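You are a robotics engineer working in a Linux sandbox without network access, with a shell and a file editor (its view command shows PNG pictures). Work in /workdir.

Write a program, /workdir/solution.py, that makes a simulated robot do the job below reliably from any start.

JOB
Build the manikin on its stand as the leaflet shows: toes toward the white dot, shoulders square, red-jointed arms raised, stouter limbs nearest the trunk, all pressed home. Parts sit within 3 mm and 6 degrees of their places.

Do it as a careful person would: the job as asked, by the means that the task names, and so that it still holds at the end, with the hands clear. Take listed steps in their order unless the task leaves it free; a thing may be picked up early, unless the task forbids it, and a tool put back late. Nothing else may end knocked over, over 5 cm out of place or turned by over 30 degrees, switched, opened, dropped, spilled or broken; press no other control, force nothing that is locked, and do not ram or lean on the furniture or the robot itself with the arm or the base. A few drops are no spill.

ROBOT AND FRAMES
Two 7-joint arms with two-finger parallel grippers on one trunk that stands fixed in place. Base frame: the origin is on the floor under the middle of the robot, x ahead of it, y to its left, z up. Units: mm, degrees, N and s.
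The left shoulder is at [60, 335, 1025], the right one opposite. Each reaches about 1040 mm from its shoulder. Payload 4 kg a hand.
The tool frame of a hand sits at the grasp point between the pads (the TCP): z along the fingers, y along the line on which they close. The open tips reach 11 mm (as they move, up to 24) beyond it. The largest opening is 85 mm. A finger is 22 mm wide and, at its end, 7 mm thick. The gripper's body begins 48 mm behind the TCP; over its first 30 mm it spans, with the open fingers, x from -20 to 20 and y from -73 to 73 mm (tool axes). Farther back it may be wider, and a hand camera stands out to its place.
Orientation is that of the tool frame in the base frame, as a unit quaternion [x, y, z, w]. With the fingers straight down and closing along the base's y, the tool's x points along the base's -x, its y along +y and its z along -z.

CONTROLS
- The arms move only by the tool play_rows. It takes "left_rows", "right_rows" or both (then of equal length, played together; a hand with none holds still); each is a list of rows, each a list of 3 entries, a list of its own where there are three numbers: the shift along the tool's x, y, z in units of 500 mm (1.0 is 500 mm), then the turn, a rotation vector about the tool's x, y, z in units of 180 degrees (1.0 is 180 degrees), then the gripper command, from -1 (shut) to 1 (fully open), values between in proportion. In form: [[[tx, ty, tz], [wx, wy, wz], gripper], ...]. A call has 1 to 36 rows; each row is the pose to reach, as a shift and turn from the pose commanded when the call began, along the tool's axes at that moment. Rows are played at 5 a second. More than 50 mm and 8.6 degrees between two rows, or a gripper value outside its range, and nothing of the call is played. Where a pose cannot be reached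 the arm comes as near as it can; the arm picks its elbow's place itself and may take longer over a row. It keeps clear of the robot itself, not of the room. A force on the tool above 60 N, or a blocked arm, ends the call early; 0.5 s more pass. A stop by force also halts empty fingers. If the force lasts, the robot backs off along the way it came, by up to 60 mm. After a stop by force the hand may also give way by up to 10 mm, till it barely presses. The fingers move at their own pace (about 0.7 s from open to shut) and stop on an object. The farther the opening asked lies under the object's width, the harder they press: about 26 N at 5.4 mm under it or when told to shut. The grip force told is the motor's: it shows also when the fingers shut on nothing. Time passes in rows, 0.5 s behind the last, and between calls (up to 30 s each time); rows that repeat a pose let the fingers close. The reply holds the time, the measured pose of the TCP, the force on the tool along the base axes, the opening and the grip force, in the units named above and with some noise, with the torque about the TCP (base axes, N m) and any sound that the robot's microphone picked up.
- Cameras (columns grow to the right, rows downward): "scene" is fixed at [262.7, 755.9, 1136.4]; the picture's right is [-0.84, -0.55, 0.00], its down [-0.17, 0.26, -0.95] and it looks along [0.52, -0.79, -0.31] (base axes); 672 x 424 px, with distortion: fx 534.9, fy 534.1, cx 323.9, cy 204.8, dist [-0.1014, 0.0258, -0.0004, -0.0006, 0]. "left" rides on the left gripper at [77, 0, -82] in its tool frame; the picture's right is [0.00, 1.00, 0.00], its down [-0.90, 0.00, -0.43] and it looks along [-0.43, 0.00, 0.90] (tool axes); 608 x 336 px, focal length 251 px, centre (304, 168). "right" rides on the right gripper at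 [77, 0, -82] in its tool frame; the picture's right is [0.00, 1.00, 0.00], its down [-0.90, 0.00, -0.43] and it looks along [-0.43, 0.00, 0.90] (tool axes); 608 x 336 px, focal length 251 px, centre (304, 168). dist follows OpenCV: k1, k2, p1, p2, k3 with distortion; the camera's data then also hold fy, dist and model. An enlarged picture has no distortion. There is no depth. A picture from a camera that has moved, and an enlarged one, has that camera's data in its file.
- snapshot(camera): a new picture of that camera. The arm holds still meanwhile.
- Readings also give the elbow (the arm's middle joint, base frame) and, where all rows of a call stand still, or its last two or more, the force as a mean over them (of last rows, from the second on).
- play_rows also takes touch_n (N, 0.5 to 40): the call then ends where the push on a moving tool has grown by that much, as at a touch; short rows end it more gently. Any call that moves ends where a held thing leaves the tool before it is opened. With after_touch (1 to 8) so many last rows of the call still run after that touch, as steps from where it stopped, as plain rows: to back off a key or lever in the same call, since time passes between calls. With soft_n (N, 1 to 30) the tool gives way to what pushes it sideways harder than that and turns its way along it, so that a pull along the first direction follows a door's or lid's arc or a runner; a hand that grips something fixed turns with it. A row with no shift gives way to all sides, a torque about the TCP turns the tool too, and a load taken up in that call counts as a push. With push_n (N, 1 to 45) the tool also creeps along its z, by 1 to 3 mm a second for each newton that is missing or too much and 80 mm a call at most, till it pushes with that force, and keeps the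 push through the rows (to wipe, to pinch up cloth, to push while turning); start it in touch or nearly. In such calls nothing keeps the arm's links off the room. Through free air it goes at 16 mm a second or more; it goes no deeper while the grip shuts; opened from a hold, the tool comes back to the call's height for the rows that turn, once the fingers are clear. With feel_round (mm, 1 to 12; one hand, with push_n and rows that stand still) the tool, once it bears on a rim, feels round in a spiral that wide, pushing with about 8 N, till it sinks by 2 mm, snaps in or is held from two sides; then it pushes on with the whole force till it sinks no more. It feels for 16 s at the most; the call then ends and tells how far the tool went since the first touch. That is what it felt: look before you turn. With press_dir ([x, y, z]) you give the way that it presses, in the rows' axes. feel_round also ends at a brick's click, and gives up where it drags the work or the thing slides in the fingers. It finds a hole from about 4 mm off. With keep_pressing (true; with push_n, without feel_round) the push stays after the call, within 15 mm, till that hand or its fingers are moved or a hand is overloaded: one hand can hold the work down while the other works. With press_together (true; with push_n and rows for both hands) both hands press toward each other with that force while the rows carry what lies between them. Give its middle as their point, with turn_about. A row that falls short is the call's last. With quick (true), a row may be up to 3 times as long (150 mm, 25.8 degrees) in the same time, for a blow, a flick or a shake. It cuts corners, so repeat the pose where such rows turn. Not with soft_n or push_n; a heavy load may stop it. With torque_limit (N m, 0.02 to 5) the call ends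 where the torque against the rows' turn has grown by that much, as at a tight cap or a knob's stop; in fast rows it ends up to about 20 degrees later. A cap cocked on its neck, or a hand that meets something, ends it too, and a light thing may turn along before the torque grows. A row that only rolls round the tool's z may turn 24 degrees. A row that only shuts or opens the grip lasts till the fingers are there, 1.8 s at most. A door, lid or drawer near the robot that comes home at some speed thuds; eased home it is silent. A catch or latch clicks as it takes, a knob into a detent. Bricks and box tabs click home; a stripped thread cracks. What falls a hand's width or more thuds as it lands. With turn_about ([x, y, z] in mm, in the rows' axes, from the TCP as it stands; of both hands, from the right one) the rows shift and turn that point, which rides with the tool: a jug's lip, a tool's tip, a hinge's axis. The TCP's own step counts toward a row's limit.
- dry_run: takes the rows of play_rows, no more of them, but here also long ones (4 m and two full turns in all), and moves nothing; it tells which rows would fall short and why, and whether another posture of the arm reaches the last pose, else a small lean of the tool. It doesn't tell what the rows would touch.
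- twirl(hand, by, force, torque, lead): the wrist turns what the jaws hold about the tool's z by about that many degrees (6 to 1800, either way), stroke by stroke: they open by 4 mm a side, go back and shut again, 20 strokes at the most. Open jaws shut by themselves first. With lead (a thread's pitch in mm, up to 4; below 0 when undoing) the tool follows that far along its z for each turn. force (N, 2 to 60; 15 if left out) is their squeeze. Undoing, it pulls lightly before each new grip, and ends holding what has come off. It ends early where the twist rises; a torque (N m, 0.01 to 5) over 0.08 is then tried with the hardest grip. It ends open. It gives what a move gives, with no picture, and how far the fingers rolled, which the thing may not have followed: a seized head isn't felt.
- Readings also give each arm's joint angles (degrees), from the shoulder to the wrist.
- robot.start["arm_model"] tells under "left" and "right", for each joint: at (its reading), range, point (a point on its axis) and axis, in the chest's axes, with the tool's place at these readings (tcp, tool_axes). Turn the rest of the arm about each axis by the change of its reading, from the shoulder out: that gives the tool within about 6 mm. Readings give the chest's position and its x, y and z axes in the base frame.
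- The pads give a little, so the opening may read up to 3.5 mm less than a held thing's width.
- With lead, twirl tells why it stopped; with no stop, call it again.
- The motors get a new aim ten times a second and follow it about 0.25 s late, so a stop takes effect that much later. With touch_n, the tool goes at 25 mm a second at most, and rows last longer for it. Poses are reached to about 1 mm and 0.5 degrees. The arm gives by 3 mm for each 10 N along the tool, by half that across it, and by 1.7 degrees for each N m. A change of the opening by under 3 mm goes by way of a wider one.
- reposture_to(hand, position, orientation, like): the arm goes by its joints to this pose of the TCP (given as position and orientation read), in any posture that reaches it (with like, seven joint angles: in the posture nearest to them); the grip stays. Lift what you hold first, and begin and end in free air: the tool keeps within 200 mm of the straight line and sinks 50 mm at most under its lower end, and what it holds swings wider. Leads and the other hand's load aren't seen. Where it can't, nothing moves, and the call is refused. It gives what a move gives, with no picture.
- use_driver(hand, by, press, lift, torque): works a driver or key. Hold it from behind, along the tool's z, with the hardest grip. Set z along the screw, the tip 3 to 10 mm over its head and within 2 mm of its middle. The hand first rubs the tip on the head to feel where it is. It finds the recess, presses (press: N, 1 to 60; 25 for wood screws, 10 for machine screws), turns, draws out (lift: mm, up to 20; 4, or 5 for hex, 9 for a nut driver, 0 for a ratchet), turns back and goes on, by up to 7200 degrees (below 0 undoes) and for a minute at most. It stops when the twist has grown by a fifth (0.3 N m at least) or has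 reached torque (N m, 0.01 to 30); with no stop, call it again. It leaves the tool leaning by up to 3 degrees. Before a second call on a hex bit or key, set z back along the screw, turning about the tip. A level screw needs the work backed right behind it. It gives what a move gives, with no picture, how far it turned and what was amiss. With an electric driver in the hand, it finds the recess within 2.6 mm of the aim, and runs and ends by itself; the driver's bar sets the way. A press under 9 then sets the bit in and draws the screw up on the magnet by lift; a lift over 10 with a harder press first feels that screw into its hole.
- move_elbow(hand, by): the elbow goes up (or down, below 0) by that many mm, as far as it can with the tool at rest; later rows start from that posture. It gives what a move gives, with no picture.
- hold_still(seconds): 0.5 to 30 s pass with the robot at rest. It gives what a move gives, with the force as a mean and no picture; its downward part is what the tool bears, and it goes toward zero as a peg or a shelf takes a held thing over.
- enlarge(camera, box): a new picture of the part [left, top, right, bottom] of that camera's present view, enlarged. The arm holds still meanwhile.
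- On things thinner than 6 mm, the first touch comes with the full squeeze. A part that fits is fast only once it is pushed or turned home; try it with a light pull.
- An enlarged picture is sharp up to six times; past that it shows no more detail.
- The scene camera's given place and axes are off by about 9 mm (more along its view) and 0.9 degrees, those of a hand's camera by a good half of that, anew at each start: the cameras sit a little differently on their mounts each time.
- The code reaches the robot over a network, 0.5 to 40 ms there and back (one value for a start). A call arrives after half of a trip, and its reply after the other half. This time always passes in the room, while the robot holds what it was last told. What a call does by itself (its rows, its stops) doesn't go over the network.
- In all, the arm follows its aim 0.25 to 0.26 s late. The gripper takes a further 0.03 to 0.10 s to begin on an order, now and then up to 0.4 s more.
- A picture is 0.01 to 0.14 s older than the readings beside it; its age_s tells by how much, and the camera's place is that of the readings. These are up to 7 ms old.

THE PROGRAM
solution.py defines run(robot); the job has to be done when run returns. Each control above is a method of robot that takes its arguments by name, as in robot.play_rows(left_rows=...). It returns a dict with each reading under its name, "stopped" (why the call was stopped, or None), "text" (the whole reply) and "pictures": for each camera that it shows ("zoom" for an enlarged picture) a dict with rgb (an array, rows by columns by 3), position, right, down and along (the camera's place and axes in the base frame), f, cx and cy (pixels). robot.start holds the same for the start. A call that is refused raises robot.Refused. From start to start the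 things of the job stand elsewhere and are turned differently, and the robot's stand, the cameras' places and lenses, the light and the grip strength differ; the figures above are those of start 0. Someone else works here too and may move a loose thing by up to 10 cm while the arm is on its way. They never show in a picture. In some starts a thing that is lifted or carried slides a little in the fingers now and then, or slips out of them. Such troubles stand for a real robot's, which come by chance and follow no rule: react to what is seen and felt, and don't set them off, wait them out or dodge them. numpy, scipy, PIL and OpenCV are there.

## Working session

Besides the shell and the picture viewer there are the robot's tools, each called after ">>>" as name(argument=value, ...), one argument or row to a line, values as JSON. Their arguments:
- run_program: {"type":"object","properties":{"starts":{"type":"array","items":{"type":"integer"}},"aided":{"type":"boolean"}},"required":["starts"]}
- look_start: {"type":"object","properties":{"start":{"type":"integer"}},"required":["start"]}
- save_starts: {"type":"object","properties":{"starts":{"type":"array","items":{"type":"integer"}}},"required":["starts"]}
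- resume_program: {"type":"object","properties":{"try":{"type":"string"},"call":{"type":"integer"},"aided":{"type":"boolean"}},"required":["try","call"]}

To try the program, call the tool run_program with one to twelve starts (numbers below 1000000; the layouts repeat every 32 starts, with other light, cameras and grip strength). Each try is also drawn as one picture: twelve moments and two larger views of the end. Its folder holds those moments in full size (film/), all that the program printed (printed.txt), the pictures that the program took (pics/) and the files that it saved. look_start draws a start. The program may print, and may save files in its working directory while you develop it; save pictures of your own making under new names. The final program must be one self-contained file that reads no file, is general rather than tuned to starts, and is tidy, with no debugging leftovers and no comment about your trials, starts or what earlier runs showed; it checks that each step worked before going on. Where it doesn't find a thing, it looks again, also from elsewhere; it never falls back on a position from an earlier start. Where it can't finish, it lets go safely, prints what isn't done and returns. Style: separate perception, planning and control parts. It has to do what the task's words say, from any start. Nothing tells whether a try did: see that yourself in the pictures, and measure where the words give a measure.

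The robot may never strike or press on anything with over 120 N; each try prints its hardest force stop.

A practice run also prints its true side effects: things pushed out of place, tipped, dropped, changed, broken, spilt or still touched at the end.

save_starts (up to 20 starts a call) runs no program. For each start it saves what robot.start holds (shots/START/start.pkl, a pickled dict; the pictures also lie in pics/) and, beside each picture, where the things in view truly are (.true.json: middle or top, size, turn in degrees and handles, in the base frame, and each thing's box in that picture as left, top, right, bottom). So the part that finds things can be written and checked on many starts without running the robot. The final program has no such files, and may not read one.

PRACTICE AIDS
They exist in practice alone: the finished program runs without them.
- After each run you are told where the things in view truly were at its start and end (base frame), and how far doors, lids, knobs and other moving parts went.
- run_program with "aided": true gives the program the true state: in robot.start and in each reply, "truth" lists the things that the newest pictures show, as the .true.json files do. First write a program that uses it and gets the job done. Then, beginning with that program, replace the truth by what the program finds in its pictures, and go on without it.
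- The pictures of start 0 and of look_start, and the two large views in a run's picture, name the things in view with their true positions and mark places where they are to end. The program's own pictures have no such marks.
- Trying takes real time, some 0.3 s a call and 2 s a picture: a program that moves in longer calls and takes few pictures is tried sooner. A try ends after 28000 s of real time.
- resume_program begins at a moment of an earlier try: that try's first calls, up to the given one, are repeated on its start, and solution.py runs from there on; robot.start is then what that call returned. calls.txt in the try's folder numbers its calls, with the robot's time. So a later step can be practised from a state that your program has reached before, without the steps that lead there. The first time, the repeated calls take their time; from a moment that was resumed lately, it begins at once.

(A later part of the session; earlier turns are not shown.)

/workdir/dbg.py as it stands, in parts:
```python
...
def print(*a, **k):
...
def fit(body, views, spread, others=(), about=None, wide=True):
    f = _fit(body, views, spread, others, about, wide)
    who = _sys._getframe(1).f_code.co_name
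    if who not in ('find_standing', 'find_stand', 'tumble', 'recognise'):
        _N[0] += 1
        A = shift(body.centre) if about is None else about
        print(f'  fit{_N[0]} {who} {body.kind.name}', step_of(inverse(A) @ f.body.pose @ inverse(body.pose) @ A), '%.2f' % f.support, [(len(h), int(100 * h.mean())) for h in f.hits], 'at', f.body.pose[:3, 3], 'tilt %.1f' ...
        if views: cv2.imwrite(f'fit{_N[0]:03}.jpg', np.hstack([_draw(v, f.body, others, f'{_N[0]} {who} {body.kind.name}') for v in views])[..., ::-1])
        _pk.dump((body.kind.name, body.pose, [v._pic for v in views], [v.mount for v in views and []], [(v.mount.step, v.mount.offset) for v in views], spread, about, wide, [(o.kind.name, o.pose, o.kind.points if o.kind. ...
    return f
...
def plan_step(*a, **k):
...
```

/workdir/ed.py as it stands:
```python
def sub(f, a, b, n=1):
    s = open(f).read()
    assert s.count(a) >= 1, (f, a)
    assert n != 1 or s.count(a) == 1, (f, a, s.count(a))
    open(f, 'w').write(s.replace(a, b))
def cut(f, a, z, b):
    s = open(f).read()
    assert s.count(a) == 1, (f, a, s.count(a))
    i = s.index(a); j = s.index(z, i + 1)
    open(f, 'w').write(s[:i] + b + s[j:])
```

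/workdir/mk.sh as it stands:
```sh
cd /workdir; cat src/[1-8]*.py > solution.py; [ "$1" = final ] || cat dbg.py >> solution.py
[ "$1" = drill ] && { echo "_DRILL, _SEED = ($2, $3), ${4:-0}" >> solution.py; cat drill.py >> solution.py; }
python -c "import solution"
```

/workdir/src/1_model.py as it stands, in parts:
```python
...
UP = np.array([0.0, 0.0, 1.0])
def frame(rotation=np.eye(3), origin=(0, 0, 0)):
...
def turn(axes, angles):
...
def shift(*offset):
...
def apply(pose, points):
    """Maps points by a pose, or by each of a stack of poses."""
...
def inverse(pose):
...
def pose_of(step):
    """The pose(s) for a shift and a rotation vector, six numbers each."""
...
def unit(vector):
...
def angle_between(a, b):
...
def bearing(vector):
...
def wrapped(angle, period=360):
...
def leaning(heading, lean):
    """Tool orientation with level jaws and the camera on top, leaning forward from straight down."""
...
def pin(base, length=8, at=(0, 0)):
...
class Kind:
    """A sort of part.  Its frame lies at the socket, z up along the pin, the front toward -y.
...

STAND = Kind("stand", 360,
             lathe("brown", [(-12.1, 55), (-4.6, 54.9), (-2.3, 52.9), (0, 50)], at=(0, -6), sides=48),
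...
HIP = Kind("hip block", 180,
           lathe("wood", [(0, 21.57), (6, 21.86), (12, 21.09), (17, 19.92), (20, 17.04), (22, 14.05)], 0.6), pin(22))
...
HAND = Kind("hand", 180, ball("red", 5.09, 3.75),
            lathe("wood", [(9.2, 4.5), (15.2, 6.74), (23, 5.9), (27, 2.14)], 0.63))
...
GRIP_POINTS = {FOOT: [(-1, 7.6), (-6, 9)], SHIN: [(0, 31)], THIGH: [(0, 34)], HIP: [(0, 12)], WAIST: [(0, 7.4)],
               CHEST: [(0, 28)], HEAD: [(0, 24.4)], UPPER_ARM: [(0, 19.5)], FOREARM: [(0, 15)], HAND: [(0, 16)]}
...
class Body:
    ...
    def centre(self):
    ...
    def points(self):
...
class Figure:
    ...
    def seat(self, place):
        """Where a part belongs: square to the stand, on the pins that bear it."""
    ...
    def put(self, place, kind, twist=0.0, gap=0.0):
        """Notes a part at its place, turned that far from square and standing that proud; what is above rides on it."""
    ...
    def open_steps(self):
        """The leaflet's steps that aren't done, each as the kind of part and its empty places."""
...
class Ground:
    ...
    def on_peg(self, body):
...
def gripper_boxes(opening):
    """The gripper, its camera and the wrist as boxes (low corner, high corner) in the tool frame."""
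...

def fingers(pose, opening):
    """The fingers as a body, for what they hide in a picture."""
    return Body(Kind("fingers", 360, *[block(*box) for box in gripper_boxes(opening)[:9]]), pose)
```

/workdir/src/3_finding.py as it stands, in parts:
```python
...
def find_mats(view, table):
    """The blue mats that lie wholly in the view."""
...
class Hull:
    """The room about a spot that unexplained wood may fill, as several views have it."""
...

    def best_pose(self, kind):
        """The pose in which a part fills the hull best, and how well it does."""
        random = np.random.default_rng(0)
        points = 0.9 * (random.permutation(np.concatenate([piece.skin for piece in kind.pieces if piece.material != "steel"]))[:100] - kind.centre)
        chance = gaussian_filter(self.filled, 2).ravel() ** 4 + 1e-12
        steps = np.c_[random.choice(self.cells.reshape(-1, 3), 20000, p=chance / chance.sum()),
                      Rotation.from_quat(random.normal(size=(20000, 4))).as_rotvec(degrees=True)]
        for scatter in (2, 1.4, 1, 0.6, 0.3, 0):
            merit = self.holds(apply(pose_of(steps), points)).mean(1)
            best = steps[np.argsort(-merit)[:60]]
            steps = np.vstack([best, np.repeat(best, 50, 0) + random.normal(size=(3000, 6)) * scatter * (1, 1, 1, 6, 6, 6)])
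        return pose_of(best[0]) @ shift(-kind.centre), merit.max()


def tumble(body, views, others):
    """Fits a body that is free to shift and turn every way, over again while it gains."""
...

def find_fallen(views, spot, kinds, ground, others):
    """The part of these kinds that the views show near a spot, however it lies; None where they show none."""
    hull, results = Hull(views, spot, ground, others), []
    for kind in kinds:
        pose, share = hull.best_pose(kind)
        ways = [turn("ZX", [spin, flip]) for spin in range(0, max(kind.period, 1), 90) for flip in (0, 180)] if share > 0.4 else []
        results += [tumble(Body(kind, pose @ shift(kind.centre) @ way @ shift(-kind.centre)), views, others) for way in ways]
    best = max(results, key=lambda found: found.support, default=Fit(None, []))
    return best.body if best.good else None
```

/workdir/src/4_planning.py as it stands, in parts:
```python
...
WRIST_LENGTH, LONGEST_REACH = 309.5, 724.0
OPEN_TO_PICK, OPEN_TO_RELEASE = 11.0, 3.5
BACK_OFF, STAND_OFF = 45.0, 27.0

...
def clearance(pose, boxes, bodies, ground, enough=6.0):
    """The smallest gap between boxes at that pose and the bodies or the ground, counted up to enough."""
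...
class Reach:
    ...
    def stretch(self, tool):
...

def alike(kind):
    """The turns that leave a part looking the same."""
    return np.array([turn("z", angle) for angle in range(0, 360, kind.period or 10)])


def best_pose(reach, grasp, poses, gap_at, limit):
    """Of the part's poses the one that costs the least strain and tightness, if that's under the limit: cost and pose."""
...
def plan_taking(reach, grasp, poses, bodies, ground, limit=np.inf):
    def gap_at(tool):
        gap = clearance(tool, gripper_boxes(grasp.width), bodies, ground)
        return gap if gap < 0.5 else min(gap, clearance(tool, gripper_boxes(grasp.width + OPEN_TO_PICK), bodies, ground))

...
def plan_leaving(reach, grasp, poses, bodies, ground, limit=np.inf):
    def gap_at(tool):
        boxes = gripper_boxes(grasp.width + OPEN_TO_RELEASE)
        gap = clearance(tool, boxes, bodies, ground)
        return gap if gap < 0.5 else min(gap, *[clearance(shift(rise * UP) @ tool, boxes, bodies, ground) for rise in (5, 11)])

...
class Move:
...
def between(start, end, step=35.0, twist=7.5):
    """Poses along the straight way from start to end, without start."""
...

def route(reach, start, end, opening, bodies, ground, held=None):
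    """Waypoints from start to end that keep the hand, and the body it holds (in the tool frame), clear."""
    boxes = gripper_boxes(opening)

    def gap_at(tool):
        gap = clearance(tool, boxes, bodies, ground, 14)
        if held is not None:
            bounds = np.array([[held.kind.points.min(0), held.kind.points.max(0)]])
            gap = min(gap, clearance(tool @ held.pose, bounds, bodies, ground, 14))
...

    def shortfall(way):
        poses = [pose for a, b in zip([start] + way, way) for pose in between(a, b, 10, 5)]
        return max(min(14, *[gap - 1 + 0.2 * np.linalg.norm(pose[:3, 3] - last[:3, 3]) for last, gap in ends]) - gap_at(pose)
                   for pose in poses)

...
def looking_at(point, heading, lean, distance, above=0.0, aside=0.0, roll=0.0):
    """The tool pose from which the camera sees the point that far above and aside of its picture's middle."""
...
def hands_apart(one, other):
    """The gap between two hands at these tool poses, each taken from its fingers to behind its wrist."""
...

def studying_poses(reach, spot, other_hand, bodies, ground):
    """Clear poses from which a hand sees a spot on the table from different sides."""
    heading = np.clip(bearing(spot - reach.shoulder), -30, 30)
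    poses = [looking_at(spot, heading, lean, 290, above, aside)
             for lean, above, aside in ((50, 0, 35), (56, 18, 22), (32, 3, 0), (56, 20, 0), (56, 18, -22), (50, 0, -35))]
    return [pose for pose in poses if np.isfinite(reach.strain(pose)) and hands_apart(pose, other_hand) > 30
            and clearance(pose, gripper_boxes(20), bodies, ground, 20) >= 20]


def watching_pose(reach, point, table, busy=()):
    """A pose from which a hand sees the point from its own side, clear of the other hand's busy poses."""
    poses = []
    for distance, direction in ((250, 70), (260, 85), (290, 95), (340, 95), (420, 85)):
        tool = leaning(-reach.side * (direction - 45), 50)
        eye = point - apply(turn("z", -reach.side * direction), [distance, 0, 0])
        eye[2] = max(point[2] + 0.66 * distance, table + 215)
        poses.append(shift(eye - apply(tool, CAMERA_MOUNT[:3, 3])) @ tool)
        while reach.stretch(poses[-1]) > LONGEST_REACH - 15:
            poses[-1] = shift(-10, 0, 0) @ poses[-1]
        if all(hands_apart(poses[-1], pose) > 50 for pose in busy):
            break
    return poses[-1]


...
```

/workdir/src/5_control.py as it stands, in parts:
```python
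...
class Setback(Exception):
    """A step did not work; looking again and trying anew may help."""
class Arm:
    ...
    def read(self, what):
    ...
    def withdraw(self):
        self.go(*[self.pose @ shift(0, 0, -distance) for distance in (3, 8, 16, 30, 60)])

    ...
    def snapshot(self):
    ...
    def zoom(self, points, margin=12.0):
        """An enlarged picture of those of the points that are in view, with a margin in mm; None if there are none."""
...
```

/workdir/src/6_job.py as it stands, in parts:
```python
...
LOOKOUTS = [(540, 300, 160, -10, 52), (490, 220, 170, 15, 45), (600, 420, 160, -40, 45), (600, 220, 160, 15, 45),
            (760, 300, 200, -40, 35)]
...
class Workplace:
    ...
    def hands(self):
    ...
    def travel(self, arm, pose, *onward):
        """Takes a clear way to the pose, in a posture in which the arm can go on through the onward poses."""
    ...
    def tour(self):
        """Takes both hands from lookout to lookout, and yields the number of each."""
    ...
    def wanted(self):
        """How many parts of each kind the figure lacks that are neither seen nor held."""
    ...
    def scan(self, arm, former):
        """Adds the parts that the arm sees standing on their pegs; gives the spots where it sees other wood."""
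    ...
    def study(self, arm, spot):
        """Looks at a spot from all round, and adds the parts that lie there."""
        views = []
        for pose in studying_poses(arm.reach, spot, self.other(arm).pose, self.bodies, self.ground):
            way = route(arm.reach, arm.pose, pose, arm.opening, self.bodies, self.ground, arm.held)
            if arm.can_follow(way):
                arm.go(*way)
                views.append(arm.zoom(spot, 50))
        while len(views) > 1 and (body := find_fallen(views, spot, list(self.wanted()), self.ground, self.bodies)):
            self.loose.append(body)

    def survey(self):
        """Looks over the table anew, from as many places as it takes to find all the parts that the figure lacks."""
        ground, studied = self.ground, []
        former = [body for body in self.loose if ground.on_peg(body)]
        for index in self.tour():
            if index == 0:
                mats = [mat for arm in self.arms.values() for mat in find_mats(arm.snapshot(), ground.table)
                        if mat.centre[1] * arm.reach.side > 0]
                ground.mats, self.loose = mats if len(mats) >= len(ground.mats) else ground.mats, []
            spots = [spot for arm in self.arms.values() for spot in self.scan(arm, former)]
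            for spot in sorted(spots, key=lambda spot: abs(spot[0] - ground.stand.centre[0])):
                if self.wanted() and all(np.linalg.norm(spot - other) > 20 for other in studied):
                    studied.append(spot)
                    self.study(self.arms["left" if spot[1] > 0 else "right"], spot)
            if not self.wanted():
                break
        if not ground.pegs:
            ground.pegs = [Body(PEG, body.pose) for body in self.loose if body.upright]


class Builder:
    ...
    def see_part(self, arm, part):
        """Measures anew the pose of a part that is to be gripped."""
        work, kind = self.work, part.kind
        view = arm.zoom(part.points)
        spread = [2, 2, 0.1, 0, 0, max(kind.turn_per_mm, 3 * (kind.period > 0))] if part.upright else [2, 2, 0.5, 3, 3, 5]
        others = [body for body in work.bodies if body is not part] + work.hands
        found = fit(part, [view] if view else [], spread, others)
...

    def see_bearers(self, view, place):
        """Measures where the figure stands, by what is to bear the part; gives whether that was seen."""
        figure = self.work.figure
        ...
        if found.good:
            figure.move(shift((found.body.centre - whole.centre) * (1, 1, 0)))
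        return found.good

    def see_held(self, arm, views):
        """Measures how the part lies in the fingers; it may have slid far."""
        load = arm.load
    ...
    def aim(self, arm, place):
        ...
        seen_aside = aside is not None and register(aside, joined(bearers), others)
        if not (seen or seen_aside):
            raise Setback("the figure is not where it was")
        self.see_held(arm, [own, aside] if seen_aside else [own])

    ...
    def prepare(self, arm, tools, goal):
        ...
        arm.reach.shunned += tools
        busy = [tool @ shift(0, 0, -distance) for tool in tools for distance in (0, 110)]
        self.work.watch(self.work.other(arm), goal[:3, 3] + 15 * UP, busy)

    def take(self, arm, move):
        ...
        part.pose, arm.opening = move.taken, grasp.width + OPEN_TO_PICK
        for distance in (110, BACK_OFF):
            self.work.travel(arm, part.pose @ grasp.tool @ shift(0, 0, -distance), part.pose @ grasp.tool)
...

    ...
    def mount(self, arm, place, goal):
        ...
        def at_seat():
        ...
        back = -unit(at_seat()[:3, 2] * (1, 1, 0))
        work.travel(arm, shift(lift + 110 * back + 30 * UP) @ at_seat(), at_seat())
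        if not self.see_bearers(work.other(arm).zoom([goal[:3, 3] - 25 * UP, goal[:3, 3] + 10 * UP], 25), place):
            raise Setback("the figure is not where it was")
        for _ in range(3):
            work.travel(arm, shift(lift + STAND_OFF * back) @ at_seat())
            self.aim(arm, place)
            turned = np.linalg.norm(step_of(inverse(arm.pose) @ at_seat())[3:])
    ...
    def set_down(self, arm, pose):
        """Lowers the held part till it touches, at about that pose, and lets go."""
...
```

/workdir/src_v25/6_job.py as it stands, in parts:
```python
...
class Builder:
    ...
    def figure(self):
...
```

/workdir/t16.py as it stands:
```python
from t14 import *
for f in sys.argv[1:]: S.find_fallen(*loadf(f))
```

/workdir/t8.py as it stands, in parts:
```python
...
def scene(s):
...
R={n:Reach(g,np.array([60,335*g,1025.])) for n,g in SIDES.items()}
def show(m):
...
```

View /workdir/v/a.png

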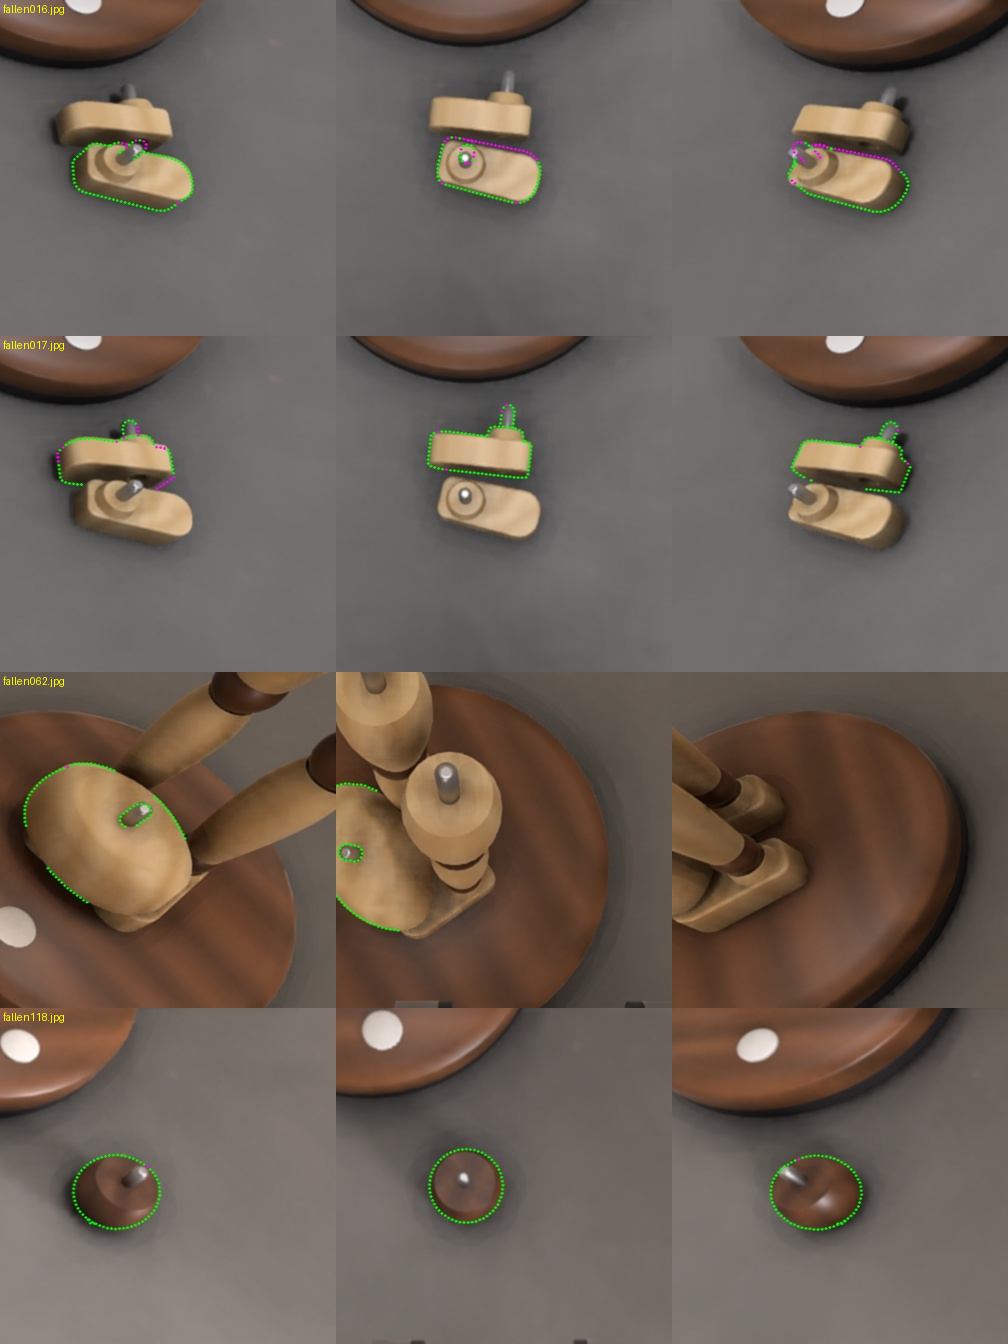

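```bash
cd /workdir && python - <<'EOF'
from ed import *
F = 'src/3_finding.py'
s = open(F).read()
s = s[:s.index('def find_fallen(')] + '''def settled(body, ground):
    """The body in the nearest pose in which it lies still on level ground."""
    up = body.pose[2, :3]
    ups = np.concatenate([(rest @ alike(body.kind))[:, 2, :3] for rest in body.kind.rests])
    nearest = ups[np.argmax(ups @ up)]
    tip = pose_of(np.r_[0, 0, 0, np.cross(nearest, up) / np.sinc(angle_between(nearest, up) / 180) * 180 / np.pi])
    return Body(body.kind, body.kind.set_down(frame(body.pose[:3, :3]) @ tip, np.r_[body.centre[:2], ground.level(body.centre)]))


def is_borne(body, ground, others):
    """Whether a body can lie where it is: not in the ground, and on it or against something."""
    gap = (body.points[:, 2] - ground.level(body.points, -2)).min()
    return gap > -2.5 and (gap < 3 or any(np.linalg.norm(other.centre - body.centre) < other.kind.radius + body.kind.radius
                                          for other in others + ground.pegs))


def find_fallen(views, spot, kinds, ground, others):
    """The part of these kinds that the views show near a spot, however it lies; None where they show none."""
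    hull, results = Hull(views, spot, ground, others), [(0.72, None)]
    for kind in kinds:
        pose, share = hull.best_pose(kind)
        ways = [turn("ZX", [spin, flip]) for spin in range(0, max(kind.period, 1), 90) for flip in (0, 180)] if share > 0.4 else []
        for way in ways:
            free = tumble(Body(kind, pose @ shift(kind.centre) @ way @ shift(-kind.centre)), views, others)
            level = fit(settled(free.body, ground), views, [1.2, 1.2, 0.3, 0, 0, 5], others)
            results += [(found.support + bonus, found.body) for found, bonus in ((free, 0), (level, 0.03))
                        if is_borne(found.body, ground, others)]
    return max(results, key=lambda result: result[0])[1]
'''
open(F, 'w').write(s)

P = 'src/4_planning.py'
cut(P, 'def alike(kind):', 'def best_pose(', '')
sub('src/1_model.py', 'STAND = Kind("stand"', '''def alike(kind):
    """The turns that leave a part looking the same."""
    return np.array([turn("z", angle) for angle in range(0, 360, kind.period or 10)])


STAND = Kind("stand"''')
sub('src/1_model.py', 'def fingers(pose', '''def swept(boxes, length):
    """The room that the boxes pass through as the tool backs off that far."""
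    return boxes - [[0, 0, length], [0, 0, 0]]


def fingers(pose''')
sub(P, "BACK_OFF, STAND_OFF = 45.0, 27.0", "APPROACH, WITHDRAWAL, STAND_OFF = 110.0, 60.0, 27.0")
sub(P, "clearance(tool, gripper_boxes(grasp.width + OPEN_TO_PICK), bodies, ground))", "clearance(tool, swept(gripper_boxes(grasp.width + OPEN_TO_PICK), APPROACH), bodies, ground))")
sub(P, """        gap = clearance(tool, boxes, bodies, ground)
        return gap if gap < 0.5 else min(gap, *[""", """        gap = clearance(tool, swept(boxes, WITHDRAWAL), bodies, ground)
        return gap if gap < 0.5 else min(gap, *[""")
cut(P, 'def route(', '    def shortfall(', '''def room_about(tool, opening, held, bodies, ground):
    """The clearance of a hand and of the body that it holds (in the tool frame), counted up to 14."""
    gap = clearance(tool, gripper_boxes(opening), bodies, ground, 14)
    if held is not None:
        bounds = np.array([[held.kind.points.min(0), held.kind.points.max(0)]])
        gap = min(gap, clearance(tool @ held.pose, bounds, bodies, ground, 14))
    return gap


def stand_off(above, opening, held, bodies, ground):
    """A pose from which the hand's camera sees the held part and its pin, with a clear way on to the pose above the pin."""
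    def room(pose):
        return min(room_about(tool, opening, held, bodies, ground) for tool in between(above, pose, 6))

    back = -STAND_OFF * unit(above[:3, 2] * (1, 1, 0))
    poses = [shift(apply(turn("z", swing), back) + rise * UP) @ above for rise in (0, 25, 70) for swing in (0, 45, -45, 85, -85)]
    enough = min(room(above), 2) - 0.3
    return next((pose for pose in poses if room(pose) >= enough), above)


def route(reach, start, end, opening, bodies, ground, held=None):
    """Waypoints from start to end that keep the hand, and the body it holds, clear."""
    def gap_at(tool):
        return room_about(tool, opening, held, bodies, ground)

''')
cut(P, 'def studying_poses(', 'def watching_pose(', '''def studying_poses(reach, spot, other_hand, bodies, ground):
    """Clear poses from which a hand sees a spot on the table from different sides."""
    def suits(pose):
        return (310 < reach.stretch(pose) < LONGEST_REACH - 10 and hands_apart(pose, other_hand) > 30
                and clearance(pose, gripper_boxes(20), bodies, ground, 20) >= 20)

    heading = np.clip(bearing(spot - reach.shoulder), -30, 30)
    for leans, above, aside in (((50, 40, 30, 20), 0, 35), ((56, 46, 36, 26), 20, 15), ((25, 35, 45), 3, 0),
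                                ((56, 46, 36, 26), 20, -15), ((50, 40, 30, 20), 0, -35)):
        poses = (looking_at(spot, heading, lean, 290, above, aside) for lean in leans)
        yield from itertools.islice(filter(suits, poses), 1)


''')

J = 'src/6_job.py'
sub(J, "while len(views) > 1 and (body", "while len(views) > 1 and self.wanted() and (body")
cut(J, '    def survey(self):', '        if not ground.pegs:', '''    def survey(self):
        """Looks over the table anew, from as many places as it takes to find all the parts that the figure lacks.

        Spots at the table's wooden edge and toward the leaflet, which shows drawn parts, are studied last."""
        ground, spots, studied = self.ground, [], []
        former = [body for body in self.loose if ground.on_peg(body)]
        for index in self.tour():
            if index == 0:
                mats = [mat for arm in self.arms.values() for mat in find_mats(arm.snapshot(), ground.table)
                        if mat.centre[1] * arm.reach.side > 0]
                ground.mats, self.loose = mats if len(mats) >= len(ground.mats) else ground.mats, []
            spots += [spot for arm in self.arms.values() for spot in self.scan(arm, former)]
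            for spot in sorted(spots, key=lambda spot: abs(spot[0] - 730)):
                due = 568 < spot[0] < 925 or index == len(LOOKOUTS) - 1
                if due and self.wanted() and all(np.linalg.norm(spot - other) > 20 for other in studied):
                    studied.append(spot)
                    self.study(self.arms["left" if spot[1] > 0 else "right"], spot)
            if not self.wanted():
                break
''')
sub(J, "        spread = [2, 2, 0.1, 0, 0, max(kind.turn_per_mm, 3 * (kind.period > 0))] if part.upright else [2, 2, 0.5, 3, 3, 5]\n",
       "        spread = [2, 2, 0.1, 0, 0, max(kind.turn_per_mm, 3 * (kind.period > 0 or not part.upright))]\n")
sub(J, '''"""Measures where the figure stands, by what is to bear the part; gives whether that was seen."""''', '''"""Measures where the figure stands, by what is to bear the part; gives whether the view shows enough of that."""''')
sub(J, '''(1, 1, 0)))
        return found.good
''', '''(1, 1, 0)))
        elif sum(map(len, found.hits)) > 30:
            raise Setback("the figure is not where it was")
        return found.good
''')
sub(J, '''        if not self.see_bearers(work.other(arm).zoom([goal[:3, 3] - 25 * UP, goal[:3, 3] + 10 * UP], 25), place):
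            raise Setback("the figure is not where it was")
''', '''        self.see_bearers(work.other(arm).zoom([goal[:3, 3] - 25 * UP, goal[:3, 3] + 10 * UP], 25), place)
''')
sub(J, '''        if not (seen or seen_aside):
            raise Setback("the figure is not where it was")''', '''        if not (seen or seen_aside):
            raise Setback("the figure is not to be seen")''')
sub(J, "            work.travel(arm, shift(lift + STAND_OFF * back) @ at_seat())\n", "            work.travel(arm, stand_off(shift(lift) @ at_seat(), arm.width, arm.held, work.bodies, work.ground))\n")
sub(J, "for distance in (110, BACK_OFF):", "for distance in (APPROACH, 45):")
sub(J, "for distance in (0, 110)]", "for distance in (0, APPROACH)]")
sub(J, "work.travel(arm, shift(lift + 110 * back + 30 * UP) @ at_seat(), at_seat())", "work.travel(arm, shift(lift + APPROACH * back + 30 * UP) @ at_seat(), at_seat())")
sub('src/5_control.py', "(3, 8, 16, 30, 60)", "(3, 8, 16, 30, WITHDRAWAL)")
EOF
sh mk.sh; python t16.py runs/032_start5/fallen016.pkl runs/032_start7/fallen118.pkl runs/032_start9/fallen062.pkl runs/032_start9/fallen007.pkl v/f1.pkl $(for f in $(grep -h -E "FALLEN.*\('(hand|forearm)" runs/032_start2/log.txt | head -2 | sed -E 's/ *FALLEN([0-9]+).*/\1/'); do printf "runs/032_start2/fallen%03d.pkl " $f; done); cat log.txt; cat t11.py
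```

```text
  fit2 find_fallen foot [ 1.06 -0.18 -0.07 -0.    0.   -3.87] 0.30 [(85, 36), (84, 21), (86, 32)] at [679.29 -42.21 746.32] tilt 90.0
  fit3 find_fallen foot [  0.01   0.09  -0.17  -0.     0.   -10.26] 0.32 [(87, 40), (81, 29), (85, 25)] at [670.69 -59.01 746.23] tilt 90.0
  fit4 find_fallen foot [-0.53  0.08  0.47 -0.   -0.   -0.73] 0.92 [(88, 93), (79, 82), (91, 98)] at [665.24 -41.67 739.57] tilt 0.0
  fit5 find_fallen foot [-1.08 -2.93 -0.1   0.   -0.   -3.62] 0.43 [(76, 23), (57, 66), (80, 45)] at [668.42 -59.81 750.24] tilt 119.0
  fit6 find_fallen foot [-1.1   0.27  0.07 -0.    0.    2.19] 0.34 [(86, 30), (79, 30), (82, 41)] at [669.67 -56.16 739.16] tilt 0.0
  fit7 find_fallen foot [-0.58  0.16 -0.1   0.   -0.   -6.94] 0.31 [(88, 38), (81, 27), (84, 26)] at [683.12 -51.83 746.3 ] tilt 90.0
  fit8 find_fallen foot [-1.61  1.23 -0.6  -0.    0.   -1.24] 0.53 [(88, 60), (83, 44), (88, 54)] at [661.37 -55.64 745.79] tilt 90.0
  fit9 find_fallen foot [-2.09  1.25 -0.06 -0.    0.   -3.82] 0.37 [(72, 34), (73, 34), (86, 41)] at [673.96 -41.58 757.94] tilt 151.0
  FALLEN1 [668. -54. 754.] 3 ['foot'] [0.36 0.42 0.7  0.56 0.35 0.41 0.58 0.51] ('foot', array([666.6, -48.8, 746.1]), 'tilt 0', 'gap 0.5') cpu 34
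  fit11 find_fallen waist ball [ 0.03 -0.01 -0.34  0.    0.    0.44] 0.96 [(77, 100), (69, 91), (79, 94)] at [662.83  29.79 739.65] tilt 0.0
  fit12 find_fallen waist ball [-0.71  0.03  0.06 -0.   -0.   -0.37] 0.43 [(73, 24), (62, 93), (74, 17)] at [665.91  26.47 756.24] tilt 134.0
  fit13 find_fallen upper arm [-4.45  2.53  0.1  -0.   -0.   -0.4 ] 0.25 [(102, 20), (67, 40), (106, 20)] at [657.84  31.28 740.09] tilt 0.0
  fit14 find_fallen upper arm [-3.24 -2.88  0.01  0.   -0.    5.69] 0.14 [(111, 16), (90, 7), (85, 17)] at [638.52  20.83 748.54] tilt 94.0
  fit15 find_fallen forearm [ 2.42 -0.97  0.06  0.    0.    0.08] 0.19 [(75, 22), (78, 19), (82, 15)] at [653.69  35.29 746.24] tilt 92.0
  fit16 find_fallen forearm [ 0.46 -0.31  0.06  0.    0.    0.3 ] 0.18 [(86, 19), (82, 23), (87, 10)] at [676.1   18.37 746.23] tilt 92.0
  FALLEN10 [659.  19. 755.] 3 ['waist ball', 'upper arm', 'forearm'] [0.95 0.99 0.29 0.25 0.32 0.32] ('waist ball', array([662.8,  29.8, 746.6]), 'tilt 0', 'gap -0.3') cpu 27
  fit18 find_fallen hip block [ 0.9   3.4   0.17  0.   -0.   -0.01] 0.30 [(95, 5), (83, 65), (48, 16)] at [755.95  25.28 757.55] tilt 0.0
  fit19 find_fallen hip block [-0.18  1.53 -0.14 -0.   -0.    3.7 ] 0.33 [(89, 47), (84, 29), (46, 10)] at [763.96  17.03 771.44] tilt 98.0
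  fit20 find_fallen hip block [ 1.41  0.76 -0.17  0.    0.    1.23] 0.25 [(38, 42), (37, 5), (40, 27)] at [756.33  16.45 757.21] tilt 0.0
  fit21 find_fallen hip block [ 0.16 -1.98 -0.09  0.   -0.    2.97] 0.21 [(98, 11), (87, 3), (72, 54)] at [762.59  33.1  771.49] tilt 98.0
  FALLEN17 [780.  -7. 754.] 3 ['hip block'] [0.98 0.77 0.52 0.26] ('hip block', array([755.1,  21.9, 779.2]), 'tilt 14', 'gap 8.1') cpu 15
  fit23 find_fallen foot [ 0.11 -0.07  0.5  -0.   -0.    0.47] 0.75 [(84, 71), (79, 79), (88, 72)] at [665.61  53.25 739.87] tilt 0.0
  fit24 find_fallen foot [ 0.18 -0.83 -0.05  0.   -0.    0.21] 0.36 [(80, 17), (69, 73), (84, 22)] at [672.27  44.66 758.23] tilt 151.0
  fit25 find_fallen foot [ 0.28  0.16  0.2  -0.    0.    0.01] 0.25 [(90, 30), (79, 20), (86, 25)] at [665.99  53.26 739.58] tilt 0.0
  fit26 find_fallen foot [ 0.36 -0.1  -0.03 -0.   -0.    6.6 ] 0.15 [(78, 26), (70, 8), (87, 10)] at [672.8   47.96 758.25] tilt 151.0
  fit27 find_fallen foot [ 0.03 -0.    0.6   0.   -0.   -0.07] 0.94 [(84, 97), (79, 88), (89, 96)] at [674.72  42.38 739.98] tilt 0.0
  fit28 find_fallen foot [-1.48  1.02 -0.06 -0.   -0.    3.82] 0.42 [(78, 20), (75, 76), (88, 32)] at [666.6   51.14 758.22] tilt 151.0
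  fit29 find_fallen foot [ 0.01  0.01  0.59  0.    0.   -0.23] 0.94 [(84, 97), (79, 88), (89, 96)] at [674.72  42.38 739.97] tilt 0.0
  fit30 find_fallen foot [-2.14  1.23 -0.02  0.   -0.    5.57] 0.30 [(87, 25), (74, 39), (76, 27)] at [667.64  54.63 758.25] tilt 151.0
  FALLEN22 [664.  57. 754.] 3 ['foot'] [0.77 0.9  0.29 0.21 0.94 0.86 0.94 0.31] ('foot', array([670. ,  48. , 746.5]), 'tilt 0', 'gap 0.6') cpu 34
  fit32 find_fallen thigh [-0.38  3.71  0.12  0.    0.    0.19] 0.21 [(158, 25), (143, 24), (173, 16), (144, 20)] at [731.98 348.85 748.82] tilt 0.0
  fit33 find_fallen thigh [-0.99 -0.95 -0.18 -0.    0.    1.38] 0.07 [(148, 10), (150, 5), (150, 6), (141, 5)] at [725.94 317.76 755.44] tilt 85.0
  FALLEN31 [741. 336. 779.] 4 ['thigh'] [0.96 0.37] ('thigh', array([732.4, 345.1, 770.9]), 'tilt 21', 'gap -0.8') cpu 10
  fit35 find_fallen forearm [-1.07  2.32 -0.09 -0.   -0.   -3.75] 0.18 [(85, 31), (81, 23), (82, 12), (84, 3)] at [ 971.79 -143.31  745.3 ] tilt 92.0
  fit36 find_fallen forearm [-0.37  1.98 -0.28  0.    0.   -0.6 ] 0.26 [(77, 25), (73, 36), (71, 9), (72, 30)] at [ 962.65 -170.59  745.1 ] tilt 92.0
  FALLEN34 [ 953. -158.  754.] 4 ['forearm'] [0.64 0.55] None cpu 13
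  fit38 find_fallen forearm [ 2.27 -0.16  0.07  0.    0.   -4.79] 0.33 [(86, 26), (83, 34), (84, 38)] at [978.21 -18.44 745.45] tilt 92.0
  fit39 find_fallen forearm [-0.74 -1.31 -0.32  0.   -0.    8.68] 0.38 [(76, 35), (72, 38), (75, 40)] at [968.5   12.25 745.07] tilt 92.0
  FALLEN37 [983.   3. 754.] 3 ['forearm'] [0.64 0.52] None cpu 9
from t8 import *
for s in range(20):
    F,loose,G=scene(s)
    for kind,places in F.open_steps()[:-1]:
        for p in places: F.put(p,kind)
    hs=[b for b in loose if b.kind is HAND]; out=[]
    while F.open_steps():
        pl=F.open_steps()[0][1]; m,i=plan_step(R,hs,[F.seat(p) for p in pl],hs+F.bodies,G)
        out.append(show(m)+f' w {m.grasp.width:.0f}'); hs.remove(m.part); F.put(pl[i],HAND)
    print(s,round(bearing(F.stand.pose[:3,0])),' | '.join(out),flush=True)
```

```bash
cd /workdir && sed -i "s/'tumble', 'recognise')/'tumble', 'recognise', 'find_fallen')/" dbg.py && cat > t17.py <<'EOF'
from t8 import *
for s in map(int, sys.argv[1:]):
    F,loose,G=scene(s); out=[]; t0=time.time()
    while F.open_steps():
        kind,pl=F.open_steps()[0]; ps=[b for b in loose if b.kind is kind]
        m,i=plan_step(R,ps,[F.seat(p) for p in pl],loose+F.bodies,G)
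        if m is None: out.append(kind.name+' NONE'); loose.remove(ps[0]); F.put(pl[0],kind); continue
        loose.remove(m.part); above=shift((21 if kind is HIP else 14)*UP)@m.left@m.grasp.tool
        so=stand_off(above,m.grasp.width,Body(kind,inverse(m.grasp.tool)),loose+F.bodies,G); d=so[:3,3]-above[:3,3]
        sw=wrapped(bearing(-d)-bearing(above[:3,2]))
        if m.cost>6 or kind is HAND or abs(sw)>1 or d[2]>1: out.append(f'{kind.name}: '+show(m)+f' w {m.grasp.width:.0f} so {sw:.0f} {d[2]:.0f}')
        F.put(pl[i],kind)
    print(s,round(bearing(F.stand.pose[:3,0])),f'{time.time()-t0:.0f}s\n   '+'\n   '.join(out),flush=True)
EOF
(python t17.py 0 1 2 3 4 5 6 7 8 9 > v/o1.txt &  python t17.py 10 11 12 13 14 15 16 17 18 19 > v/o2.txt; wait); cat v/o1.txt v/o2.txt
cat > t18.py <<'EOF'
from t8 import *
F,loose,G=scene(3)
for kind,pl in F.open_steps()[:8]:
    for p in pl: F.put(p,kind)
for other in (shift(540,-300,900)@leaning(10,52), shift(760,-300,940)@leaning(40,35)):
  for x in range(570,1000,40): print(x,[len(list(studying_poses(R['left'],np.array([x,y,755.]),other,F.bodies+loose,G))) for y in range(0,600,40)])
EOF
python t18.py
```

```text
0 -111 9s
   hand: l az    8  -21 lean  45  45 cam1 side   0 g 8.2 c  8.6 w 13 so 0 0
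   hand: r az   85   69 lean  45  45 cam1 side   0 g 0.2 c  2.9 w 8 so 0 0
1 -92 12s
   hand: l az  -81  -92 lean  72  72 cam1 side   0 g 3.6 c  7.8 w 8 so 0 0
   hand: r az   87   88 lean  55  55 cam1 side   0 g 0.9 c  5.3 w 8 so -0 0
2 -79 9s
   hand: l az   81  -79 lean  45  45 cam1 side   0 g 0.2 c  3.2 w 8 so 0 0
   hand: r az    1   11 lean  45  45 cam1 side   0 g 8.2 c  8.6 w 13 so -0 0
3 -90 9s
   hand: l az  -75  -90 lean  65  65 cam1 side  -0 g 1.9 c  4.8 w 8 so 0 0
   hand: r az  -82   90 lean  45  45 cam1 side   0 g 0.2 c  5.3 w 8 so 0 0
4 -82 8s
   hand: l az  -80  -82 lean  45  45 cam1 side   0 g 0.2 c  3.7 w 8 so 0 0
   hand: r az   -4    8 lean  45  45 cam1 side   0 g 8.2 c  8.6 w 13 so 0 0
5 -69 8s
   hand: l az  -92  -69 lean  45  45 cam1 side   0 g 0.2 c  3.1 w 8 so 0 0
   hand: l az  -86  -69 lean  45  45 cam1 side   0 g 0.2 c  4.3 w 8 so 0 0
6 -76 7s
   hand: l az  -76  -76 lean  45  45 cam1 side   0 g 0.2 c  3.0 w 8 so -0 0
   hand: l az  -87  -76 lean  45  45 cam1 side   0 g 0.2 c  4.6 w 8 so -0 0
7 -109 7s
   hand: r az   85   71 lean  45  45 cam1 side   0 g 0.2 c  4.6 w 8 so -0 0
   hand: r az   90   71 lean  45  45 cam1 side   0 g 0.2 c  3.1 w 8 so -0 0
8 -89 9s
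   hand: l az  -78  -89 lean  45  45 cam1 side   0 g 0.2 c  4.9 w 8 so 0 0
   hand: r az   88   91 lean  55  55 cam1 side   0 g 0.9 c  5.6 w 8 so 0 0
9 -122 8s
   hand: r az   87   58 lean  55  55 cam1 side   0 g 0.9 c  5.5 w 8 so -0 0
   hand: r az  -78   58 lean  45  45 cam1 side   0 g 0.2 c  2.9 w 8 so -0 0
10 -101 8s
   hand: l az   -1  -11 lean  45  45 cam1 side   0 g 8.2 c  8.6 w 13 so 0 0
   hand: r az   94   79 lean  45  45 cam1 side   0 g 0.2 c  3.3 w 8 so 0 0
11 -73 9s
   hand: l az  -87  -73 lean  45  45 cam1 side   0 g 0.2 c  3.0 w 8 so -0 0
   hand: l az  -87  -73 lean  45  45 cam1 side   0 g 0.2 c  4.4 w 8 so -0 0
12 -87 11s
   hand: l az  -85  -87 lean  45  45 cam1 side   0 g 0.2 c  4.4 w 8 so 0 0
   hand: r az   79   93 lean  55  55 cam1 side   0 g 0.9 c  5.4 w 8 so 0 0
13 -88 11s
   hand: l az  -88  -88 lean  65  65 cam1 side  -0 g 1.9 c  6.5 w 8 so 0 0
   hand: r az  -20    2 lean  45  45 cam1 side   0 g 8.2 c  8.9 w 13 so 0 0
14 -97 8s
   hand: l az   15   -7 lean  45  45 cam1 side   0 g 8.2 c  8.8 w 13 so 0 0
   hand: r az  -77   83 lean  45  45 cam1 side   0 g 0.2 c  3.5 w 8 so 0 0
15 -113 8s
   hand: r az   83   67 lean  45  45 cam1 side   0 g 0.2 c  4.3 w 8 so 0 0
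   hand: r az   86   67 lean  45  45 cam1 side   0 g 0.2 c  2.8 w 8 so 0 0
16 -124 8s
   hand: r az   80   56 lean  45  45 cam1 side   0 g 0.2 c  4.4 w 8 so 0 0
   hand: r az   86   56 lean  45  45 cam1 side   0 g 0.2 c  2.5 w 8 so 0 0
17 -107 9s
   hand: l az    3  -17 lean  45  45 cam1 side   0 g 8.2 c  8.6 w 13 so 0 0
   hand: r az   89   73 lean  45  45 cam1 side   0 g 0.2 c  3.0 w 8 so 0 0
18 -85 10s
   hand: l az  -83  -85 lean  45  45 cam1 side   0 g 0.2 c  4.7 w 8 so 0 0
   hand: r az   -6    5 lean  45  45 cam1 side   0 g 8.2 c  8.7 w 13 so 0 0
19 -116 9s
   hand: r az   91   64 lean  45  45 cam1 side   0 g 0.2 c  5.4 w 8 so -0 0
   hand: r az   96   64 lean  45  45 cam1 side   0 g 0.2 c  3.1 w 8 so -0 0
570 [5, 5, 5, 5, 5, 5, 3, 3, 3, 3, 3, 5, 5, 5, 5]
610 [5, 5, 5, 5, 5, 5, 5, 5, 5, 5, 5, 5, 5, 5, 5]
650 [5, 5, 5, 5, 5, 5, 5, 5, 5, 5, 5, 5, 5, 5, 5]
690 [5, 5, 5, 5, 5, 5, 5, 5, 5, 5, 5, 5, 5, 5, 5]
730 [5, 5, 5, 5, 5, 5, 5, 5, 5, 5, 5, 5, 5, 5, 5]
770 [5, 5, 5, 5, 5, 5, 5, 5, 5, 5, 5, 5, 5, 5, 5]
810 [5, 5, 5, 5, 5, 5, 5, 5, 5, 5, 5, 5, 5, 5, 5]
850 [4, 4, 4, 4, 4, 5, 5, 5, 5, 5, 5, 5, 5, 5, 5]
890 [3, 4, 4, 4, 4, 5, 5, 5, 5, 5, 5, 5, 5, 5, 5]
930 [3, 4, 4, 4, 4, 5, 5, 5, 5, 5, 5, 5, 5, 5, 5]
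970 [3, 3, 4, 4, 4, 5, 5, 5, 5, 5, 5, 5, 5, 5, 5]
570 [5, 5, 5, 5, 5, 5, 3, 3, 3, 3, 3, 5, 5, 5, 5]
610 [5, 5, 5, 5, 5, 5, 5, 5, 5, 5, 5, 5, 5, 5, 5]
650 [5, 5, 5, 5, 5, 5, 5, 5, 5, 5, 5, 5, 5, 5, 5]
690 [5, 5, 5, 5, 5, 5, 5, 5, 5, 5, 5, 5, 5, 5, 5]
730 [5, 5, 5, 5, 5, 5, 5, 5, 5, 5, 5, 5, 5, 5, 5]
770 [5, 5, 5, 5, 5, 5, 5, 5, 5, 5, 5, 5, 5, 5, 5]
810 [5, 5, 5, 5, 5, 5, 5, 5, 5, 5, 5, 5, 5, 5, 5]
850 [4, 4, 4, 4, 4, 5, 5, 5, 5, 5, 5, 5, 5, 5, 5]
890 [3, 4, 4, 4, 4, 5, 5, 5, 5, 5, 5, 5, 5, 5, 5]
930 [3, 4, 4, 4, 4, 5, 5, 5, 5, 5, 5, 5, 5, 5, 5]
970 [3, 3, 4, 4, 4, 5, 5, 5, 5, 5, 5, 5, 5, 5, 5]
```

```bash
cd /workdir && grep -E "hand" runs/032_start3/log.txt | grep -vE "  id|FALLEN|>>" | cut -c1-170; grep -n "def see_held" -A24 src/6_job.py
```

```text
PLAN hand left at [682. 255. 762.] az -75 -90 lean 65 65 w 8.5 cost 1.9 5.0
  fit145 see_part hand [ 1.33  0.46 -0.   -0.    0.   -0.02] 1.00 [(113, 100)] at [683.53 255.8  748.81] tilt 0.0
  fit146 see_part hand [ 0.45 -0.45  0.01 -0.    0.   -0.2 ] 1.00 [(119, 100)] at [683.98 255.36 748.82] tilt 0.0
  fit150 see_held hand [-0.7  -0.2  -1.17  1.32 -0.47  2.25] 0.98 [(54, 98)] at [ 743.23   -1.75 1012.49] tilt 1.5
  fit151 examine hand [-0.68  0.19  0.77 -0.1   0.09 -2.03] 0.92 [(44, 84), (144, 94)] at [743.42 -28.47 999.57] tilt 0.1
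  DEV hand (-26.5, 241) -2.0 False
PLAN hand right at [ 661. -252.  762.] az -80 90 lean 45 45 w 8.5 cost 0.2 5.4
  fit152 see_part hand [ 0.37  0.34  0.01  0.    0.   -2.2 ] 1.00 [(100, 100)] at [ 661.62 -251.64  748.79] tilt 0.0
  fit153 see_part hand [ 0.01  0.32  0.    0.   -0.    0.12] 1.00 [(121, 100)] at [ 661.62 -251.32  748.8 ] tilt 0.0
  fit157 see_held hand [-0.44  0.26 -1.33 -0.6   0.58 -1.8 ] 0.87 [(36, 75), (64, 93)] at [ 744.21 -105.99 1011.56] tilt 1.1
  fit158 see_held hand [-0.41  0.28 -1.32 -0.5   1.89 -2.09] 0.89 [(36, 75), (65, 96)] at [ 744.26 -105.66 1011.58] tilt 2.2
  fit159 see_held hand [-0.41  0.29 -1.32 -0.59  2.01 -2.36] 0.88 [(36, 72), (66, 96)] at [ 744.25 -105.62 1011.59] tilt 2.3
  fit160 see_held hand [ 0.23  0.48 -1.88 -1.92  0.13 16.47] 0.80 [(31, 70), (49, 85)] at [ 744.05 -106.86 1011.02] tilt 2.2
  fit161 see_held hand [  0.28   0.17  -1.88  -0.43   0.14 -12.43] 0.70 [(35, 54), (46, 82)] at [ 744.16 -106.82 1011.01] tilt 0.8
  fit162 examine hand [-0.57  0.32  0.95  0.14  0.26  3.15] 0.81 [(128, 95), (33, 27)] at [743.26 -80.06 999.75] tilt 0.3
  DEV hand (26.5, 241) 3.1 False
  fit178 examine hand [ 0.32  0.59  0.6  -0.1   0.22 -2.11] 0.93 [(110, 91), (104, 93)] at [743.42 -81.3  999.4 ] tilt 0.2
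  DEV hand (26.5, 241) 1.0 False
  fit179 examine hand [ 0.32  0.64  0.5  -0.08  0.16  0.41] 0.95 [(103, 92), (109, 98)] at [743.31 -28.25 999.29] tilt 0.2
  DEV hand (-26.5, 241) -1.6 False
226:    def see_held(self, arm, views):
227-        """Measures how the part lies in the fingers; it may have slid far."""
228-        load = arm.load
229-        jaws, spin = arm.pose[:3, 1], load.kind.turn_per_mm
230-        ahead = unit(np.cross(jaws, load.pose[:3, 2]))
231-        about = frame(np.column_stack([ahead, jaws, np.cross(ahead, jaws)]), apply(load.pose, (0, *GRIP_POINTS[load.kind][0])))
232-        others = self.work.figure.bodies + self.work.hands[:2]
233-        found = None
234-        tries = [(0, [1, 0.5, 1, 3, 1, spin]), (0, [2.5, 0.7, 2.5, 4, 5, 2 * spin]), (0, [5, 1, 5, 4, 14, 3 * spin])]
235-        tries += [(roll, [2, 0.7, 2, 3, 3, 2 * spin]) for roll in (-60, 60) if load.kind is HAND]
236-        for roll, spread in tries:
237-            looser = fit(Body(load.kind, load.pose @ turn("z", roll)), views, spread, others, about)
238-            if found is None or looser.support > found.support + 0.06:
239-                found = looser
240-            if found.support > 0.87:
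241-                break
242-        if not found.good:
243-            raise Setback(f"the {load.kind.name} is not seen in the fingers")
244-        arm.held = Body(load.kind, inverse(arm.pose) @ found.body.pose)
245-
246-    def aim(self, arm, place):
247-        """Measures the pin and the held part against each other, with the arm's own camera and the other one's."""
248-        figure, watcher = self.work.figure, self.work.other(arm)
249-        seat, bearers = figure.seat(place)[:3, 3], figure.bearers(place)
250-        points = np.vstack([arm.load.points, seat - 25 * UP, seat + 10 * UP])
```

```bash
cd /workdir && python - <<'EOF'
from ed import *
J = 'src/6_job.py'
cut(J, '''        """Measures how the part lies in the fingers; it may have slid far."""''', '        for roll, spread in tries:', '''        """Measures how the part lies in the fingers; it may have slid far, and a hand that isn't gripped flat may roll."""
        load, jaws, found = arm.load, arm.pose[:3, 1], None
        ahead = unit(np.cross(jaws, load.pose[:3, 2]))
        about = frame(np.column_stack([ahead, jaws, np.cross(ahead, jaws)]), apply(load.pose, (0, *GRIP_POINTS[load.kind][0])))
        others = self.work.figure.bodies + self.work.hands[:2]
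        flat = load.kind is HAND and abs(jaws @ load.pose[:3, 1]) > 0.98
        spin = 0.7 if flat else load.kind.turn_per_mm
        tries = [(0, [1, 0.5, 1, 3, 1, spin]), (0, [2.5, 0.7, 2.5, 4, 5, 2 * spin]), (0, [5, 1, 5, 4, 14, 3 * spin])]
        tries += [(roll, [2, 0.7, 2, 3, 3, 2 * spin]) for roll in (-60, 60) if load.kind is HAND and not flat]
''')
EOF
sh mk.sh drill 0.25 0 1
```

```text
(no output)
```

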